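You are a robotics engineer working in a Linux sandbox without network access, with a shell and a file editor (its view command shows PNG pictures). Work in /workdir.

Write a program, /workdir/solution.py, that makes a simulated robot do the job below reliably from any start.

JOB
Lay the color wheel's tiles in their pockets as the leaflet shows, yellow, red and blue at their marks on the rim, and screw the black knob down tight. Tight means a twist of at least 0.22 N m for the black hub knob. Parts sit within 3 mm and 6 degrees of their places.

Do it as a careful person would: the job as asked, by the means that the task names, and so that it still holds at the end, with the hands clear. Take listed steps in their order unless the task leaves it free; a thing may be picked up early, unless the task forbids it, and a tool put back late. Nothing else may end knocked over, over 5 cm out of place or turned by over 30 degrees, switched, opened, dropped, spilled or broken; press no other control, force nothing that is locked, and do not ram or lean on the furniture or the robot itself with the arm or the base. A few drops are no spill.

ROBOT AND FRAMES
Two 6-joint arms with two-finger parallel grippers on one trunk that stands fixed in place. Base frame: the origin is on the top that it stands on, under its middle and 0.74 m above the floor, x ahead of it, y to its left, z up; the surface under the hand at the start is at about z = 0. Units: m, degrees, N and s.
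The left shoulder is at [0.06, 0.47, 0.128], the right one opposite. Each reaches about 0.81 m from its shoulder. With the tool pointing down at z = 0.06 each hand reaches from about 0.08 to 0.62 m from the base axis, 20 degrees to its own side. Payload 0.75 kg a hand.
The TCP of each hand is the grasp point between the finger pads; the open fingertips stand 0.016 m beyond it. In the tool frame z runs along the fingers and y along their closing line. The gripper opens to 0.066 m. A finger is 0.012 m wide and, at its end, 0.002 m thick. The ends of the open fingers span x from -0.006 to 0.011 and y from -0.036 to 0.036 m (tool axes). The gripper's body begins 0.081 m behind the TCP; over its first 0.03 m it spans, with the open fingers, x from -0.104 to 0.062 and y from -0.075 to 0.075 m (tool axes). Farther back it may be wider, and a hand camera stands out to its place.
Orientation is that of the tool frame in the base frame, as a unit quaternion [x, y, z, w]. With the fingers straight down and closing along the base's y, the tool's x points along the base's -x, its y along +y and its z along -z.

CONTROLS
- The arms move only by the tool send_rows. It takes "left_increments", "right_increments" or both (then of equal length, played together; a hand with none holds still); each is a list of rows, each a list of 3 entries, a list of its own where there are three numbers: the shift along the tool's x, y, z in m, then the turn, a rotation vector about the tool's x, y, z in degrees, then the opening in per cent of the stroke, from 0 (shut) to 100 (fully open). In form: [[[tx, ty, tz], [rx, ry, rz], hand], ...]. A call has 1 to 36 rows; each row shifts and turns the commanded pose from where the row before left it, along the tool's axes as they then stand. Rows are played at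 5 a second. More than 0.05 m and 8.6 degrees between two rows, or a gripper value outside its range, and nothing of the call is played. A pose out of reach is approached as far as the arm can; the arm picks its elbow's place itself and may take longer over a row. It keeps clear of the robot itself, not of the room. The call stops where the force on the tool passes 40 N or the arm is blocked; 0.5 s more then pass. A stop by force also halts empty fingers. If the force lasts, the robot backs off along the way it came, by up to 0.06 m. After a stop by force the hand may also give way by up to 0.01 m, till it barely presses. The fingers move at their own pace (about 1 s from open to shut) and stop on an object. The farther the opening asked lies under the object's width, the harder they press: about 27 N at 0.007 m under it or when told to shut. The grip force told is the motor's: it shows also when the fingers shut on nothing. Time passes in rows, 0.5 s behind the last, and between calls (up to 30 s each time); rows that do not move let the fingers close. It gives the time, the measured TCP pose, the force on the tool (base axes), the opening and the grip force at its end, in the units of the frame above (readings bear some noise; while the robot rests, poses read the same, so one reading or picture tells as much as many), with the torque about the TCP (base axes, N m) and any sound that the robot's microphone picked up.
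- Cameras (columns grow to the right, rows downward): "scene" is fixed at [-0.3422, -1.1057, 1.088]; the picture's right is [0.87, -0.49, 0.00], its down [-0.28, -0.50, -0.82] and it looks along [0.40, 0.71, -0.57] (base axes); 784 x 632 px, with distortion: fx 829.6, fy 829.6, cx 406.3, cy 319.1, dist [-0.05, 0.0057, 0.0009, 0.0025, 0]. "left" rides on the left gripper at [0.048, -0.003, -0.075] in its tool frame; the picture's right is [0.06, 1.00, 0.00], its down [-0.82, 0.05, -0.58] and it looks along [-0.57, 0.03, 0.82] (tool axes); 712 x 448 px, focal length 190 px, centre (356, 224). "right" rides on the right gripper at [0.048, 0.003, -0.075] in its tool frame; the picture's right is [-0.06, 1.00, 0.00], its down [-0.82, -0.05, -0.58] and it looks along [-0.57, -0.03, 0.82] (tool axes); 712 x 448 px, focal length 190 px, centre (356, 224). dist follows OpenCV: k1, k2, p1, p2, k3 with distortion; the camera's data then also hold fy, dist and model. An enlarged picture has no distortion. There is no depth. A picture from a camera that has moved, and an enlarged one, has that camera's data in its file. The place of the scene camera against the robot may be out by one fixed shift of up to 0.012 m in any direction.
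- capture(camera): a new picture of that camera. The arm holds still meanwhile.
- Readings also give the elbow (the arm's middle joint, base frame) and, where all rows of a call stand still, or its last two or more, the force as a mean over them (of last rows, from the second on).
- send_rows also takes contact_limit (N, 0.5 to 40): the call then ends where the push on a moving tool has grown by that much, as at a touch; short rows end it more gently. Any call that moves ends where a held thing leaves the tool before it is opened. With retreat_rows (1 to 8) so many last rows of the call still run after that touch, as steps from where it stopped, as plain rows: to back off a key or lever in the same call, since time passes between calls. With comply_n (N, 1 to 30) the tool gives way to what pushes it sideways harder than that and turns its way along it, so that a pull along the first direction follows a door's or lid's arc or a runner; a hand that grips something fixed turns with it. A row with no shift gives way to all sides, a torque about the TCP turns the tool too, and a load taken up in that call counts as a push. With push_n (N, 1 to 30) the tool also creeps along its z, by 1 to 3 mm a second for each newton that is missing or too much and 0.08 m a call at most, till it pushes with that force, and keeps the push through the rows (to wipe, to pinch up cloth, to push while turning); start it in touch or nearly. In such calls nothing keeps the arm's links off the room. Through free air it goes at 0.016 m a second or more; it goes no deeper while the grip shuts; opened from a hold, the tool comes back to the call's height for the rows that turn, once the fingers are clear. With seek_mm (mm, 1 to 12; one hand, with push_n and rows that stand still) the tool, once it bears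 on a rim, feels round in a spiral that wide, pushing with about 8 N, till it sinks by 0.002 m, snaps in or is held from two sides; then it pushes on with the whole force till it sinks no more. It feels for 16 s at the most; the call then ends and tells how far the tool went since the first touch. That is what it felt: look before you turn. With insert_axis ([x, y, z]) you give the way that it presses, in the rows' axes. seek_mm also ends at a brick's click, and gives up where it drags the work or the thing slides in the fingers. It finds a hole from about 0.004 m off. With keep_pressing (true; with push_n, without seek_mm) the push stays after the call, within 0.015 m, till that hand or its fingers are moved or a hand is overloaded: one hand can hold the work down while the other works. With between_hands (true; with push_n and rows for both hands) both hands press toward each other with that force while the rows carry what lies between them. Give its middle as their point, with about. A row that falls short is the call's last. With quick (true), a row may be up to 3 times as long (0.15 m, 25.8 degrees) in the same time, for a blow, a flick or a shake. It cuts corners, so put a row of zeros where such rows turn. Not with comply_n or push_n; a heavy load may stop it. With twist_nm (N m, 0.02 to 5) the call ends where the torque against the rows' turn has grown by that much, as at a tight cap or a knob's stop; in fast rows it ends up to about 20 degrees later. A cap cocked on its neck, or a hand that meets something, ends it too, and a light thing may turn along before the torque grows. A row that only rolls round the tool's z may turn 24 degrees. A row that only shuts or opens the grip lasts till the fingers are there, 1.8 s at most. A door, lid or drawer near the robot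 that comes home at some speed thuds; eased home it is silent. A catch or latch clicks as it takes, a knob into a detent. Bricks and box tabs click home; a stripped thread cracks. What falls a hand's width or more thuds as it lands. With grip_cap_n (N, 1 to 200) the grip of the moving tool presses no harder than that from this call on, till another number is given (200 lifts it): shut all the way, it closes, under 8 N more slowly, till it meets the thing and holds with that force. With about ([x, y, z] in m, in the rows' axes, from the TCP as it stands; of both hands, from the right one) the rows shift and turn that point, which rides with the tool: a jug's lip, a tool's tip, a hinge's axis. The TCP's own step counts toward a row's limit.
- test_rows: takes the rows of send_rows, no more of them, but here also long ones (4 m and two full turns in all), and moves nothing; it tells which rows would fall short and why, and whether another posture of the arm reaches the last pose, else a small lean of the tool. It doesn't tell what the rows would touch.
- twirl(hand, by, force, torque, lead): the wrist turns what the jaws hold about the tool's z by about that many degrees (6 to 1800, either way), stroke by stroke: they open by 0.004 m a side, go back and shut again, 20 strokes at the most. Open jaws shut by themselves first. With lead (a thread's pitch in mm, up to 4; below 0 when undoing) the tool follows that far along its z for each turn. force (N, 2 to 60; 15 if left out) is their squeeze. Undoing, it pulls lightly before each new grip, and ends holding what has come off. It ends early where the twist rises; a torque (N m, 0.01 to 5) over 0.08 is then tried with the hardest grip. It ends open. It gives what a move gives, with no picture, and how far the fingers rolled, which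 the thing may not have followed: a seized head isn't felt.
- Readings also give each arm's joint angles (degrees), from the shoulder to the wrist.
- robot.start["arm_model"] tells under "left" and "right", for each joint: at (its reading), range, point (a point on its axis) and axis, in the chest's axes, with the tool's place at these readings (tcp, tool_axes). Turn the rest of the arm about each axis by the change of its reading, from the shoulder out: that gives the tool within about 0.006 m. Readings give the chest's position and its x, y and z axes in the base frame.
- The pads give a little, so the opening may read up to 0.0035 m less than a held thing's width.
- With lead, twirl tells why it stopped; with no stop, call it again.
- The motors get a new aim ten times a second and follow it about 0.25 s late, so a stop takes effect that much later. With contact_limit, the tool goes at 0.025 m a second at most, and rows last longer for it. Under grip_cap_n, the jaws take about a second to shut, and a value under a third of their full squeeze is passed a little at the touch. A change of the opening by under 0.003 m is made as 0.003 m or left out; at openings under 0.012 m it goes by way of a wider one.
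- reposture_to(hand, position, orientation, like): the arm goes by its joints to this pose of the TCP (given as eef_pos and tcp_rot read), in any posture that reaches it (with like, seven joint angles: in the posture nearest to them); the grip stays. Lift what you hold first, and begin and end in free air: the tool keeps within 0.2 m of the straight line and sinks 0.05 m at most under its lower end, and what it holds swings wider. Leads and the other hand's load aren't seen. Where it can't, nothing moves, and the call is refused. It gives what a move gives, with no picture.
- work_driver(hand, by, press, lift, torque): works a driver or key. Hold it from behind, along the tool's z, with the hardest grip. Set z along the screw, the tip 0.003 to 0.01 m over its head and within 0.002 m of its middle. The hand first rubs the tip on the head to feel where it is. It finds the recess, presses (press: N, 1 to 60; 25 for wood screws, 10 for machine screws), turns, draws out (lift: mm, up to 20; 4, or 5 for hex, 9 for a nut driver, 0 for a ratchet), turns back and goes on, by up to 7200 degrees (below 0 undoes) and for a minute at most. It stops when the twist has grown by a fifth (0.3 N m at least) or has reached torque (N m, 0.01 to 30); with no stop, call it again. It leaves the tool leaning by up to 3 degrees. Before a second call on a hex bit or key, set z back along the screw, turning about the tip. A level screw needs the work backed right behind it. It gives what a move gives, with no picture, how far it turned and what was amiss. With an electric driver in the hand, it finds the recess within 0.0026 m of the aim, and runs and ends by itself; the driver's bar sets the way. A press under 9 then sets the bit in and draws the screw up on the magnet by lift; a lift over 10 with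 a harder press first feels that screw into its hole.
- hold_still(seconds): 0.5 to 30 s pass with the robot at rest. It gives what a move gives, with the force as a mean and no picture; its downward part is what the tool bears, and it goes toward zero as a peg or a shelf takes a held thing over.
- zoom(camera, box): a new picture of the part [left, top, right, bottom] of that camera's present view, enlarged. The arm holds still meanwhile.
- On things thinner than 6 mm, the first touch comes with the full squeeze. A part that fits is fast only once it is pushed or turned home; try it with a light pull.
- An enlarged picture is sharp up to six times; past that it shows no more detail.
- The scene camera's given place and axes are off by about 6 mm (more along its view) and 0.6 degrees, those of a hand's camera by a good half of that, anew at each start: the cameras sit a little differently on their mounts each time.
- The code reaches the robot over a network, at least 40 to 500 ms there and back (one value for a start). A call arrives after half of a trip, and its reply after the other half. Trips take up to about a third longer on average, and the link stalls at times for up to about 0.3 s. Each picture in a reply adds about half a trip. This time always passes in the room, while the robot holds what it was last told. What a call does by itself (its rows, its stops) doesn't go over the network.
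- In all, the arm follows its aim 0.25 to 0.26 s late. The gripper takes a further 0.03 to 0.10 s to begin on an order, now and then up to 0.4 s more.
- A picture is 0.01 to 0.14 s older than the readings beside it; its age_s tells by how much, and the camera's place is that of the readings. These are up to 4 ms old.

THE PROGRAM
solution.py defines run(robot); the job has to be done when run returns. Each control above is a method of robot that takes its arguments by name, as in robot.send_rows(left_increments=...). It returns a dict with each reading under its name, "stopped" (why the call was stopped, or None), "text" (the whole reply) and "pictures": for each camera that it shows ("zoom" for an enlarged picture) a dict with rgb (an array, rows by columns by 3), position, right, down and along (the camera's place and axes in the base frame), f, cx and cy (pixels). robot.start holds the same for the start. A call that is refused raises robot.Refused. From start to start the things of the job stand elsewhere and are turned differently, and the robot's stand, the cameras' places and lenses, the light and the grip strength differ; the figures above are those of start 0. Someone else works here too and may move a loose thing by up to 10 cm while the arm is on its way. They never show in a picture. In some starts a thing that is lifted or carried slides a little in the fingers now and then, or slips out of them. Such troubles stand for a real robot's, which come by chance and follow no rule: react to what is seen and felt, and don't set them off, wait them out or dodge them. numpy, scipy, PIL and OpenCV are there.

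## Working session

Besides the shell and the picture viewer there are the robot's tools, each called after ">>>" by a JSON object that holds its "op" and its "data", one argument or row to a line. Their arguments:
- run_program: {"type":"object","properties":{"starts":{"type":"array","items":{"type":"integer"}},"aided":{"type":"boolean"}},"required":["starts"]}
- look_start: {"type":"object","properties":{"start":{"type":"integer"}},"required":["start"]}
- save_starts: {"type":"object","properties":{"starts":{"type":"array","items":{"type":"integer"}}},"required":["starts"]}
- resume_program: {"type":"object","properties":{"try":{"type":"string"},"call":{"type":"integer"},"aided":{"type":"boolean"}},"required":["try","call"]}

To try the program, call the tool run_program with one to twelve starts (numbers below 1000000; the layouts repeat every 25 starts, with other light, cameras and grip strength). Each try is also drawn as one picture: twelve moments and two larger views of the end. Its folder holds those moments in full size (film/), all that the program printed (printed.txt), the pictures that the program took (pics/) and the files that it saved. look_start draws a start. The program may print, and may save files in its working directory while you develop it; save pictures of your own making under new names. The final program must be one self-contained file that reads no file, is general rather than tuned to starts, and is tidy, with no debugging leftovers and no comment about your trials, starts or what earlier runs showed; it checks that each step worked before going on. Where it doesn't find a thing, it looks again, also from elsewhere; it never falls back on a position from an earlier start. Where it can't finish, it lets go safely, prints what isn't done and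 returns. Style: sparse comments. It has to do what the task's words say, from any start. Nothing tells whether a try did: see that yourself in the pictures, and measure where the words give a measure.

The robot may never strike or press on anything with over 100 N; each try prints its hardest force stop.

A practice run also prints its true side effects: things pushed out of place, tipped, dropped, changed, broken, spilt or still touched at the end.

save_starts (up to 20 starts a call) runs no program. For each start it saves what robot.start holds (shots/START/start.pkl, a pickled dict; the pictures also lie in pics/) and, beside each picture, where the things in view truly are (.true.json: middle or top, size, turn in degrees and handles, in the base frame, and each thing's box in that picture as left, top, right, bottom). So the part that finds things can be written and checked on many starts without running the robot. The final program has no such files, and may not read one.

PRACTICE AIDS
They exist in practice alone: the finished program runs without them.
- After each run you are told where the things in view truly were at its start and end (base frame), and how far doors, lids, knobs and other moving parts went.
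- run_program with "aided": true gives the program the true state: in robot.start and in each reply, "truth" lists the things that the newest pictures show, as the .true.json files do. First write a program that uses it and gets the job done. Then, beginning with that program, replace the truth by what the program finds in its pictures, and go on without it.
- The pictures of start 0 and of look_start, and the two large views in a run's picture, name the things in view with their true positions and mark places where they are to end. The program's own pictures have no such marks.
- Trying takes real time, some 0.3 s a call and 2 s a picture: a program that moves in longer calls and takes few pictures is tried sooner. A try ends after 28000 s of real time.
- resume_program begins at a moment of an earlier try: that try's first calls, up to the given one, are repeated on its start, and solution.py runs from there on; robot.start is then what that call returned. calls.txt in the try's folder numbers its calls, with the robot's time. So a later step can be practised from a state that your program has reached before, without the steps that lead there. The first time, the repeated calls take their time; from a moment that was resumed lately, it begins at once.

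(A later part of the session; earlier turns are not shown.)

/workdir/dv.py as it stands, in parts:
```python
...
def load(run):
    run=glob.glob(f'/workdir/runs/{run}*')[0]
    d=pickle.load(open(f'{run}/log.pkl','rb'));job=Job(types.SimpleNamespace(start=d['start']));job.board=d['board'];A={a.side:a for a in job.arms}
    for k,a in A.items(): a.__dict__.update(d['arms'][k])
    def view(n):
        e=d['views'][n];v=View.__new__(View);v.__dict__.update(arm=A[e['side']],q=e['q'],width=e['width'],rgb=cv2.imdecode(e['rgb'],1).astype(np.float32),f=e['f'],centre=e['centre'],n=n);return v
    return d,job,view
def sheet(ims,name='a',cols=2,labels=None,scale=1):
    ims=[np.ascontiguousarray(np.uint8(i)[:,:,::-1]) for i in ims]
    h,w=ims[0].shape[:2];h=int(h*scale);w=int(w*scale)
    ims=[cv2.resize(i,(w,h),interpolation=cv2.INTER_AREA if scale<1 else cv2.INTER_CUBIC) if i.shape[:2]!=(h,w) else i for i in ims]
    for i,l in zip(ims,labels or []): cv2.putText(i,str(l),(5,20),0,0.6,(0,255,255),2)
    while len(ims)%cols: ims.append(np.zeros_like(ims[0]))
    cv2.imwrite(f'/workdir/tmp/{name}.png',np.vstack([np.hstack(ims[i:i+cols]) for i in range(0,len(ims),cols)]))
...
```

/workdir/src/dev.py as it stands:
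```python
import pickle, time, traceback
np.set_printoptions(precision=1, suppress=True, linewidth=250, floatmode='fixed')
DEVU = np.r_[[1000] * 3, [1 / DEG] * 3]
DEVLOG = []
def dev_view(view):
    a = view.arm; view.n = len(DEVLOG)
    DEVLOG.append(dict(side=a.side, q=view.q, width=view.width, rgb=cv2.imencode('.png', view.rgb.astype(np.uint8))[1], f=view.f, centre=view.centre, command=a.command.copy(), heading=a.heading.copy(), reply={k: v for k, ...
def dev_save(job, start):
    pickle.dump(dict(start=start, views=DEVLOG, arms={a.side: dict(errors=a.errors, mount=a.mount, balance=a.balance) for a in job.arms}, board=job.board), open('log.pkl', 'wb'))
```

```bash
cd /workdir; grep -v -e '^ pick' -e '^cal [lr]' -e '^ set' -e width -e '^\.\.\.' runs/012_start3/printed.txt | sed 's/  */ /g' | cut -c1-200; grep -c '^ set' runs/012_start3/printed.txt
```

```text
cal 0.9642857142857143 [-0.0 -0.1 0.3 -2.0 0.5 3.1] [ 0.0 -0.0 0.9 -0.1 -0.8 0.1] [350.0 142.9] -4.091847803099311
leaflet [533.9 149.3] 2.0 0.202 0.220 26 [21.8 25.0]
knob? 10 [87.8 97.6 0.2] 0.95 59
cal 0.8714285714285714 [-0.5 0.3 0.1 -1.3 -2.0 1.2] [-20.3 -0.4 0.8 0.7 0.6 0.1] [350.0 142.9] -4.091847803099311
knob? 20 [86.7 99.9 -0.3] 1.00 56
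missing []
dark blue tile right 2.0 turn 0 tilt 0 [ 347.4 -187.9 0.0] [228.0 -40.0]
dark blue tile left 0.0 turn 0 tilt 0 [228.0 -38.9 0.7] None
Traceback (most recent call last):
 File "solution.py", line 1171, in run
 job.set_down(arm, t, held, spot)
 ~~~~~~~~~~~~^^^^^^^^^^^^^^^^^^^^
 File "solution.py", line 1082, in set_down
 raise Trouble(f"the {part.name} did not go down")
<run_path>.Trouble: the dark blue tile did not go down



19
```

```bash
cd /workdir; grep -e '^ set' -e '^ pick' -e width runs/012_start3/printed.txt | sed 's/  */ /g' | cut -c1-200; python - <<'E'
from dv import *
d,job,view=load('012')
o=[]
for n in (30,31,42,45):
    v=view(n);o.append(cv2.resize(np.uint8(v.rgb[120:250,230:480]),None,fx=3,fy=3,interpolation=cv2.INTER_CUBIC))
sheet(o,labels=(30,31,42,45))
E
```

```text
 pick 21 1.00 76 [ 0.0 -0.6 -0.0 0.0 -0.1 -0.2] [ -3.2 0.3 -50.1 -0.2 0.1 -0.0]
 pick 22 0.98 63 [-0.2 -0.4 -0.1 0.0 -0.0 0.0] [ -0.5 1.4 -21.0 -0.3 -0.1 0.1]
 pick 23 0.98 55 [-0.0 0.3 -0.3 -0.0 -0.0 0.0] [ 0.9 0.0 -0.5 -0.2 -0.0 0.0]
 width 0.0104 32.7
 set 24 0.98 52 [ 0.7 -0.0 0.0 -0.1 1.0 0.2] | [ 2.6 -0.6 56.7 -0.0 1.4 0.0] 0.0
 set 25 1.00 52 [-0.1 0.0 0.2 -0.3 -0.3 -0.1] | [ 3.0 -1.4 9.3 -0.2 -0.6 0.0] 0.0
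 set 26 1.00 52 [-0.0 -0.0 0.0 0.0 0.2 0.0] | [ 0.8 -0.8 0.7 -0.3 0.0 0.0] 0.0
 pick 27 0.99 76 [-1.5 -0.8 0.5 -0.0 0.0 -0.1] [ -3.6 4.1 -45.6 0.2 -0.1 -0.2]
 pick 28 1.00 64 [ 0.0 -0.1 -0.3 0.0 0.0 -0.0] [ -0.3 0.2 -18.8 -0.0 -0.1 0.2]
 pick 29 1.00 56 [ 0.3 0.2 -0.0 0.0 0.0 -0.0] [ 0.1 0.5 0.3 0.0 -0.2 -0.0]
 width 0.0104 33.5
 set 30 1.00 54 [-0.0 0.1 0.2 0.1 0.4 0.1] | 0.97 253 [ 0.1 0.0 -0.0 0.1 0.0 0.0] | [-0.3 0.2 37.7 -0.2 0.7 0.0] 0.4
 set 31 1.00 54 [-0.1 -0.0 -0.2 0.1 0.1 -0.0] | 0.97 249 [-0.2 0.0 -0.2 0.1 0.0 0.0] | [ 0.4 -0.1 9.1 0.1 0.5 0.4] 0.8
 set 32 0.96 54 [-1.2 -0.1 1.8 -0.2 1.5 -0.2] | 0.96 225 [ 0.1 -0.2 -0.3 0.1 0.0 -0.0] | [-1.0 0.4 2.0 -0.3 1.6 -0.2] 1.2
 set 33 0.96 54 [-0.2 0.1 0.3 -0.3 1.3 -0.3] | 0.97 224 [-0.0 0.3 -0.0 0.1 0.0 0.0] | [-1.0 0.4 2.0 -0.4 1.4 -0.3] 1.3
 set 34 0.91 54 [-0.1 -0.1 0.0 -0.2 1.2 -0.3] | 0.97 223 [-0.0 0.1 -0.1 0.1 0.0 -0.0] | [-1.1 0.3 2.0 -0.3 1.5 -0.3] 1.4
 set 35 0.98 54 [ 0.6 0.0 -1.7 0.2 0.0 0.1] | 0.95 239 [-0.0 -0.4 -0.1 0.1 0.0 0.0] | [ 0.3 0.4 4.4 0.4 -0.2 0.1] 0.3
 set 36 0.91 55 [-0.9 -0.0 1.0 0.2 1.4 0.3] | 0.97 222 [-0.1 0.2 -0.2 0.1 0.0 -0.0] | [-1.2 -0.0 1.7 0.4 1.3 0.5] 1.5
 set 37 0.67 55 [-0.8 -0.1 -1.0 0.7 -0.5 1.9] | 0.96 224 [ 0.3 0.1 -0.1 0.1 0.0 0.0] | [-1.7 -0.4 0.3 0.4 -0.1 2.1] 3.4
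 set 38 0.74 57 [-0.8 0.7 -1.6 0.4 -1.4 -0.6] | 0.94 225 [-0.2 -0.3 -0.1 0.1 -0.0 -0.0] | [-2.6 0.1 -1.3 -0.1 -0.9 -0.1] 2.6
 set 39 1.00 55 [ 2.2 -0.5 1.5 -0.3 1.5 0.3] | 0.97 242 [ 0.1 0.1 -0.0 0.1 0.0 0.0] | [ 3.2 2.2 10.9 -0.1 1.2 0.4] 3.5
 set 40 0.94 54 [-0.4 0.5 0.4 -0.4 0.8 0.0] | 0.96 237 [-0.3 0.1 -0.1 0.1 0.0 -0.0] | [ 0.5 -0.6 9.9 -0.5 0.8 0.4] 1.0
 set 41 0.93 55 [-0.7 -0.3 0.9 0.4 1.7 -0.1] | 0.95 218 [-0.0 -0.1 -0.2 0.1 0.0 0.0] | [-1.2 -0.0 1.5 0.5 1.6 0.4] 1.4
 set 42 0.66 56 [-1.2 -0.6 -0.4 1.1 0.1 2.3] | 0.97 215 [ 0.1 -0.0 -0.2 0.1 0.0 -0.0] | [-2.0 -0.7 1.0 1.2 0.0 2.4] 4.1
 set 43 0.89 55 [ 0.8 0.2 0.2 -1.0 1.4 -1.9] | 0.96 231 [ 0.0 -0.0 -0.2 0.1 0.0 0.0] | [ 0.8 0.9 8.9 -0.8 1.3 -2.0] 2.8
 set 44 0.93 55 [ 0.2 -0.3 -0.4 -0.2 -0.1 -0.3] | 0.93 232 [-0.0 0.1 0.0 0.1 0.0 0.0] | [-1.0 1.0 9.4 0.1 0.0 -0.5] 1.7
 set 45 0.77 57 [-2.0 0.4 -1.8 0.4 -1.7 -0.2] | 0.96 224 [ 0.0 -0.1 -0.1 0.1 0.0 -0.0] | [-2.6 0.1 -1.0 0.2 -1.5 0.1] 2.6
```

View /workdir/tmp/a.png

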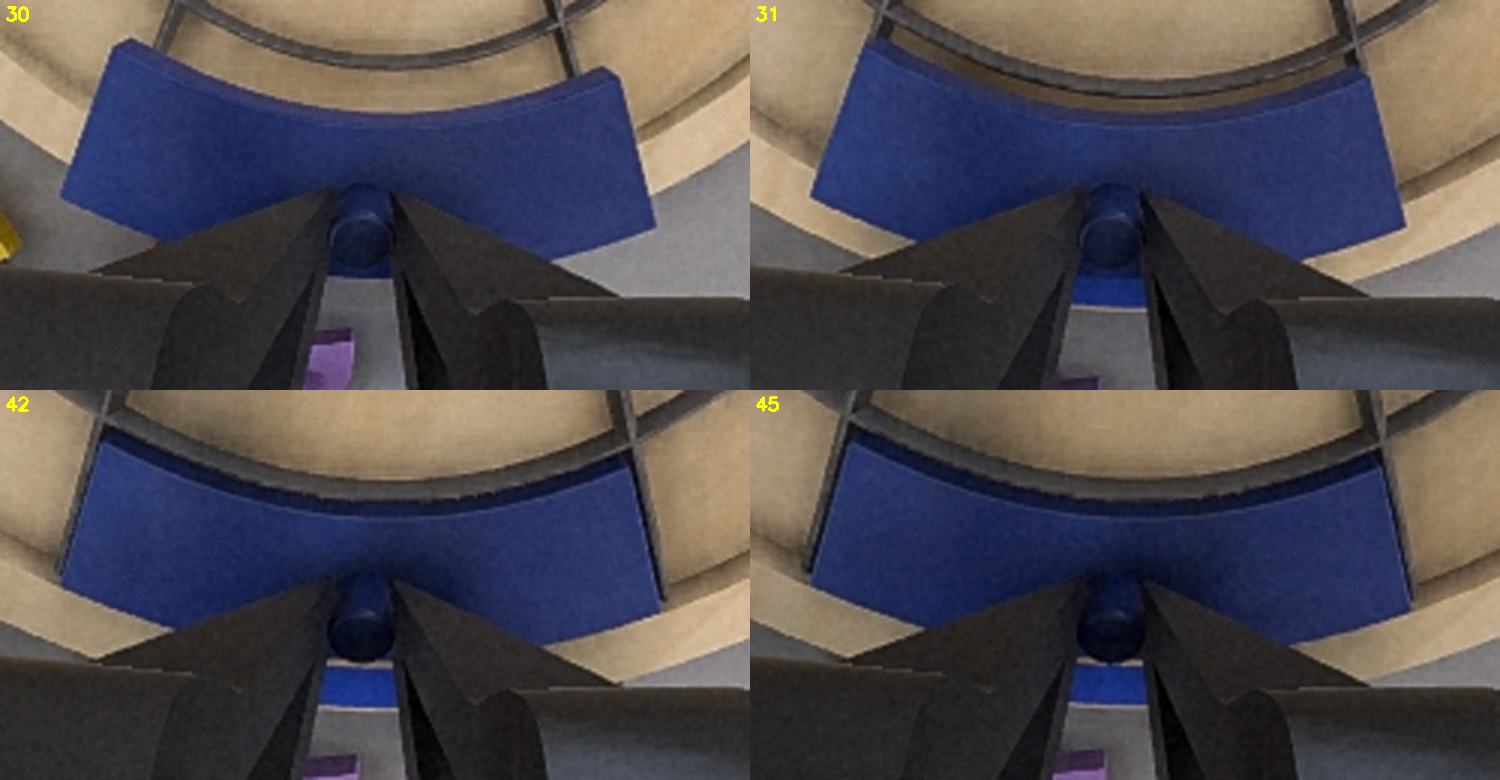

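```bash
cd /workdir && wc -l src/*.py && cat build.sh && cat src/p1.py src/p2.py
```

```text
    9 src/dev.py
  132 src/p1.py
  164 src/p2.py
  488 src/p3.py
  358 src/p4.py
   26 src/x1.py
   13 src/x2.py
 1190 total
#!/bin/bash
cd /workdir; cat src/p1.py src/p2.py src/p3.py src/p4.py src/dev.py src/$1.py > solution.py; python -c "import solution"
"""Lays the colour wheel's tiles in their pockets and screws the hub knob tight.

The hand cameras do all the measuring. Each arm is first calibrated on the board; a part is
then steered to its place by fitting it and the board in the same picture.
"""
from dataclasses import dataclass
from functools import cached_property, lru_cache

import cv2
import numpy as np
from scipy.optimize import least_squares
from scipy.spatial.transform import Rotation

DEG = np.pi / 180
MM = 0.001

# The board's frame has x toward the yellow mark; a tile's frame lies under its peg, x outward.
BOARD_RADIUS, RIM_RADIUS, HUB_RADIUS = 0.137, 0.1218, 0.015
FLOOR, RIB_TOP, RIM_TOP, STUD_TOP = 0.020, 0.0248, 0.026, 0.046
RIB_RADII = (0.052, 0.086)
RINGS = {"dark": (0.088, 0.120, 0.104), "bright": (0.054, 0.084, 0.069),
         "light": (0.016, 0.050, 0.036)}  # inner, outer and peg radius
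SECTORS = {"blue": 120, "red": -120, "yellow": 0, "green": 60, "purple": 180, "orange": -60}
MARKS = ("yellow", "red", "blue")
TILE_TOP, TILE_GAP, PEG_TOP, PEG_RADIUS = 0.008, 0.002, 0.023, 0.006
FLANGE_RADIUS, FLANGE_TOP, HEAD_RADIUS, HEAD_BOTTOM, KNOB_TOP = 0.021, 0.003, 0.0148, 0.021, 0.0345
HUES = {"red": (0, 0.33), "orange": (25, 0.42), "yellow": (53, 0.40), "green": (128, 0.22),
        "blue": (-134, 0.30), "purple": (-88, 0.22)}  # hue and least chroma
WOOD_HUE = 40

# Outline of one finger as its camera sees it, in tool axes, y counted from the pad.
FINGER_EDGES = MM * np.array([[[19.76, 27.34, -41.26], [10.23, 6.82, 5.86]],
                              [[11.61, 0.0, 16.0], [1.2, 0.0, 16.0]],
                              [[-1.4, 0.0, 16.0], [-24.08, 6.29, -46.48]]])
KNUCKLE = MM * np.array([[26.1, 80.0, -47.0], [26.5, 15.0, -45.0]])
FINGERTIP = 0.016
# Half of the hand's outline (x, y) at several z, in tool axes.
HAND_SECTIONS = {
    0.0: [(0.012, 0.02), (-0.012, 0.02)],
    -0.05: [(0.03, 0.06), (-0.03, 0.06)],
    -0.081: [(0.062, 0.025), (0.04, 0.075), (-0.04, 0.075), (-0.104, 0.025)],
    -0.13: [(0.062, 0.025), (0.04, 0.075), (-0.04, 0.075), (-0.108, 0.025)],
    -0.22: [(0.04, 0.04), (-0.04, 0.04)]}
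LEAFLET_HEIGHT, LEAFLET_DEPTH = 0.29, 0.22
CARRY = 0.058  # a part's underside clears every peg and the stud at this height


class Trouble(Exception):
    """A step could not be done."""


def rot_z(angle):
    c, s = np.cos(angle), np.sin(angle)
    return np.array([[c, -s, 0], [s, c, 0], [0, 0, 1.0]])


def rot_y(angle):
    c, s = np.cos(angle), np.sin(angle)
    return np.array([[c, 0, s], [0, 1.0, 0], [-s, 0, c]])


def rot(vector):
    return cv2.Rodrigues(np.array(vector, float))[0]


def rotvec(matrix):
    return Rotation.from_matrix(matrix).as_rotvec()


def frame(rotation=None, position=(0, 0, 0)):
    pose = np.eye(4)
    if rotation is not None:
        pose[:3, :3] = rotation
    pose[:3, 3] = position
    return pose


def flat(x, y, z=0.0, yaw=0.0):
    return frame(rot_z(yaw), (x, y, z))


def invert(pose):
    return frame(pose[:3, :3].T, -pose[:3, :3].T @ pose[:3, 3])


def nudge(vector):
    return frame(rot(vector[3:6]), vector[:3])


def difference(a, b):
    """The shift and turn, in a's axes, that lead from a to b."""
    step = invert(a) @ b
    return np.r_[step[:3, 3], rotvec(step[:3, :3])]


def transform(pose, points):
    return np.asarray(points) @ pose[:3, :3].T + pose[:3, 3]


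def raised(pose, by):
    return flat(0, 0, by) @ pose


def yaw_of(pose):
    return np.arctan2(pose[1, 0], pose[0, 0])


def tilt_of(pose):
    return np.arccos(min(1.0, abs(pose[2, 2])))


def levelled(pose, z=0.0):
    return flat(pose[0, 3], pose[1, 3], z, yaw_of(pose))


def wrap(angle):
    return (angle + np.pi) % (2 * np.pi) - np.pi


def directions(angles):
    return np.stack([np.cos(angles), np.sin(angles), np.zeros_like(angles)], -1)


def spread(shift, height, tilt, yaw):
    """Uncertainty of a pose, from millimetres and degrees."""
    return np.array([shift * MM, shift * MM, height * MM, tilt * DEG, tilt * DEG, yaw * DEG])


UP = np.array([0, 0, 1.0])
DOWN = rot_y(np.pi)


class Arm:
    """One arm: its kinematics, its calibration, its moves and its camera."""

    PLAY = DEG * np.array([0.25, 0.0, 0.45, 0.22, 0.18, 0.28])
    DEADBAND = DEG * np.array([0.04, 0.05, 0.05, 0.15, 0.12, 0.15])

    def __init__(self, robot, side):
        self.robot, self.side, self.reply = robot, side, robot.start
        model = robot.start["arm_model"][side]
        chest = np.array(robot.start["chest position"])
        used = [0, 1, 3, 4, 5, 6]
        points, axes = np.array(model["point"])[used] + chest, np.array(model["axis"])[used]
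        tool = frame(np.array(model["tool_axes"]).T, np.array(model["tcp"]) + chest)
        self.shoulder = points[1]
        joints = [points[1], points[2], points[4], tool[:3, 3]]
        self.links = np.linalg.norm(np.diff(joints, axis=0), axis=1)
        self.q = self.inverse(tool)
        across = rot_z(self.q[0])[:, 1]
        own_axes = [UP, across, across, points[4] - points[2], across, tool[:3, 2]]
        signs = np.sign((axes * own_axes).sum(1))
        room = DEG * (np.array(model["range"])[used] - np.array(model["at"])[used, None])
        self.limits = np.sort(self.q[:, None] + signs[:, None] * room, axis=1)
        self.nominal_mount = invert(self.read_pose()) @ camera_frame(robot.start["pictures"][side])
        self.mount = self.nominal_mount
        self.errors = np.zeros(15)  # joint offsets, shift of the base, offset of the tool
        self.balance = np.ones(3)
        self.opening = 100.0
        self.command = self.q.copy()
        self.heading = np.zeros(6)
        self.bias, self.fresh = np.zeros(6), np.zeros(6, bool)

    def forward(self, q):
        upper = rot_z(q[0]) @ rot_y(q[1])
        fore = upper @ rot_y(q[2])
        tool = fore @ rot_z(q[3]) @ rot_y(q[4]) @ rot_z(q[5])
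        return frame(tool, self.shoulder + self.links @ [upper[:, 2], fore[:, 2], tool[:, 2]])

    def inverse(self, pose):
        upper, fore, hand = self.links
        x, y, z = pose[:3, 3] - hand * pose[:3, 2] - self.shoulder
        cosine = (x * x + y * y + z * z - upper ** 2 - fore ** 2) / (2 * upper * fore)
        bend = np.arccos(np.clip(cosine, -1, 1))
        lift = (np.arctan2(np.hypot(x, y), z)
                - np.arctan2(fore * np.sin(bend), upper + fore * np.cos(bend)))
        waist = np.arctan2(y, x)
        m = (rot_z(waist) @ rot_y(lift + bend)).T @ pose[:3, :3]
        return np.array([waist, lift, bend, np.arctan2(m[1, 2], m[0, 2]),
                         np.arccos(np.clip(m[2, 2], -1, 1)), np.arctan2(m[2, 1], -m[2, 0])])

    def pose(self, q=None, errors=None):
        """Where the tool truly is at these joint readings."""
        q = self.q if q is None else q
        errors = self.errors if errors is None else errors
        return frame(None, errors[6:9]) @ self.forward(q + errors[:6]) @ nudge(errors[9:])

    def joints(self, pose):
        """The joint readings at which the tool is truly at this pose."""
        errors = self.errors
        return self.inverse(frame(None, -errors[6:9]) @ pose @ nudge(-errors[9:])) - errors[:6]

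    def slack(self, q):
        """The angle left to the nearest limit of a joint or of the reach."""
        stretch = min(q[2], q[2] + self.errors[2]) - 12 * DEG
        return min((q - self.limits[:, 0]).min(), (self.limits[:, 1] - q).min(), stretch / 2,
                   q[4] - 12 * DEG, 80 * DEG - abs(q[3]), 125 * DEG - abs(q[0]))

    @property
    def width(self):
        return self.reply[self.side + "_width"]

    def read_pose(self):
        return frame(Rotation.from_quat(self.reply[self.side + "_tcp_rot"]).as_matrix(),
                     self.reply[self.side + "_eef_pos"])

    def note(self, reply):
        self.reply = reply
        self.q = self.inverse(self.read_pose())

    def lag(self, q, heading):
        """How far the soft joints rest from their command after moving this way."""
        reach = self.links[0] * np.sin(q[1]) + self.links[1] * np.sin(q[1] + q[2])
        sag, play = np.zeros(6), self.PLAY.copy()
        sag[1] = DEG * np.interp(reach, [0.1, 0.22, 0.46, 0.56], [0.0, 0.4, 1.12, 1.27])
        play[1] = DEG * np.interp(reach, [0.22, 0.46, 0.56], [0.4, 0.72, 0.85])
        sag[2] = 0.45 * DEG
        return sag + self.bias - play * heading

    def anchor(self):
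        """Makes the commanded pose known by naming it outright."""
        self.heading = np.zeros(6)
        self.command = self.q - self.lag(self.q, self.heading)
        aim = self.forward(self.command)
        self.note(self.robot.reposture_to(
            hand=self.side, position=aim[:3, 3].tolist(),
            orientation=Rotation.from_matrix(aim[:3, :3]).as_quat().tolist(),
            like=list(self.reply[self.side + "_joint angles"])))

    def follow(self, path, width=None, rest=1, touching=False, **options):
        """Goes through these joint readings, one a row. Tells whether it ran to the end."""
        if width is not None:
            self.opening = float(np.clip(100 * width / 0.066, 0, 100))
        rows, last = [], self.q
        for q in path:
            moving = np.abs(q - last) > self.DEADBAND
            self.heading = np.where(moving, np.sign(q - last), self.heading)
            aim = np.where(moving, q - self.lag(q, self.heading), self.command)
            last = np.where(moving, q, last)
            rows += self.rows_to(aim)
        self.fresh = (np.abs(last - self.q) > 0.5 * DEG) & (not touching)
        return self.play(rows + [[[0, 0, 0], [0, 0, 0], self.opening]] * rest, **options)

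    def rows_to(self, aim):
        aim = np.clip(aim, self.limits[:, 0] + DEG, self.limits[:, 1] - DEG)
        step = difference(self.forward(self.command), self.forward(aim))
        count = 1 + int(max(np.linalg.norm(step[:3]) / 0.048, np.linalg.norm(step[3:]) / (8.4 * DEG)))
        turn = step[3:] / count
        self.command = aim
        return [[(rot(-i * turn) @ step[:3] / count).tolist(), (turn / DEG).tolist(), self.opening]
                for i in range(count)]

    def play(self, rows, **options):
        for i in range(0, len(rows), 36):
            self.note(self.robot.send_rows(**{self.side + "_increments": rows[i:i + 36]}, **options))
            if 'out of reach' in self.reply['text'] or self.reply['stopped']: print('!!', self.reply['stopped'], self.reply['text'][:400])  #D
            if self.reply["stopped"]:
                self.command, self.heading = self.q.copy(), np.zeros(6)
                self.fresh[:] = False
                return False
        return True

    def blend(self, first, last, share, position):
        """Joint readings with the tool at position and the wrist this share of the way round."""
        wrist = first + share * (last - first)
        return np.r_[self.joints(frame(self.pose(wrist)[:3, :3], position))[:5], wrist[5]]

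    def line(self, first, last, step=0.03):
        """Joint readings along a straight way of the tool, with the wrist turning evenly."""
        a, b = self.pose(first)[:3, 3], self.pose(last)[:3, 3]
        turn = np.abs(last - first)
        count = 1 + int(max(np.linalg.norm(b - a) / step,
                            (abs(last[0] - first[0] - last[5] + first[5]) + turn[3:5].max() / 2) / (8 * DEG)))
        return [self.blend(first, last, s, a + s * (b - a)) for s in np.arange(1, count) / count] + [last]

    def go(self, goal, width=None, step=0.03, **options):
        return self.follow(self.line(self.q, self.joints(goal), step), width, **options)

    def grip(self, width):
        self.follow([], width, rest=2)

    def look(self):
        view = View(self, self.robot.capture(camera=self.side)["pictures"][self.side])
        self.q = view.q
        surprise = self.q - self.command - self.lag(self.q, self.heading)
        self.bias += 0.25 * self.fresh * np.clip(surprise, -0.6 * DEG, 0.6 * DEG)
        self.fresh[:] = False
        dev_view(view)  #D
        return view


def camera_frame(picture):
    axes = np.array([picture["right"], picture["down"], picture["along"]]).T
    return frame(Rotation.from_matrix(axes).as_matrix(), picture["position"])
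```

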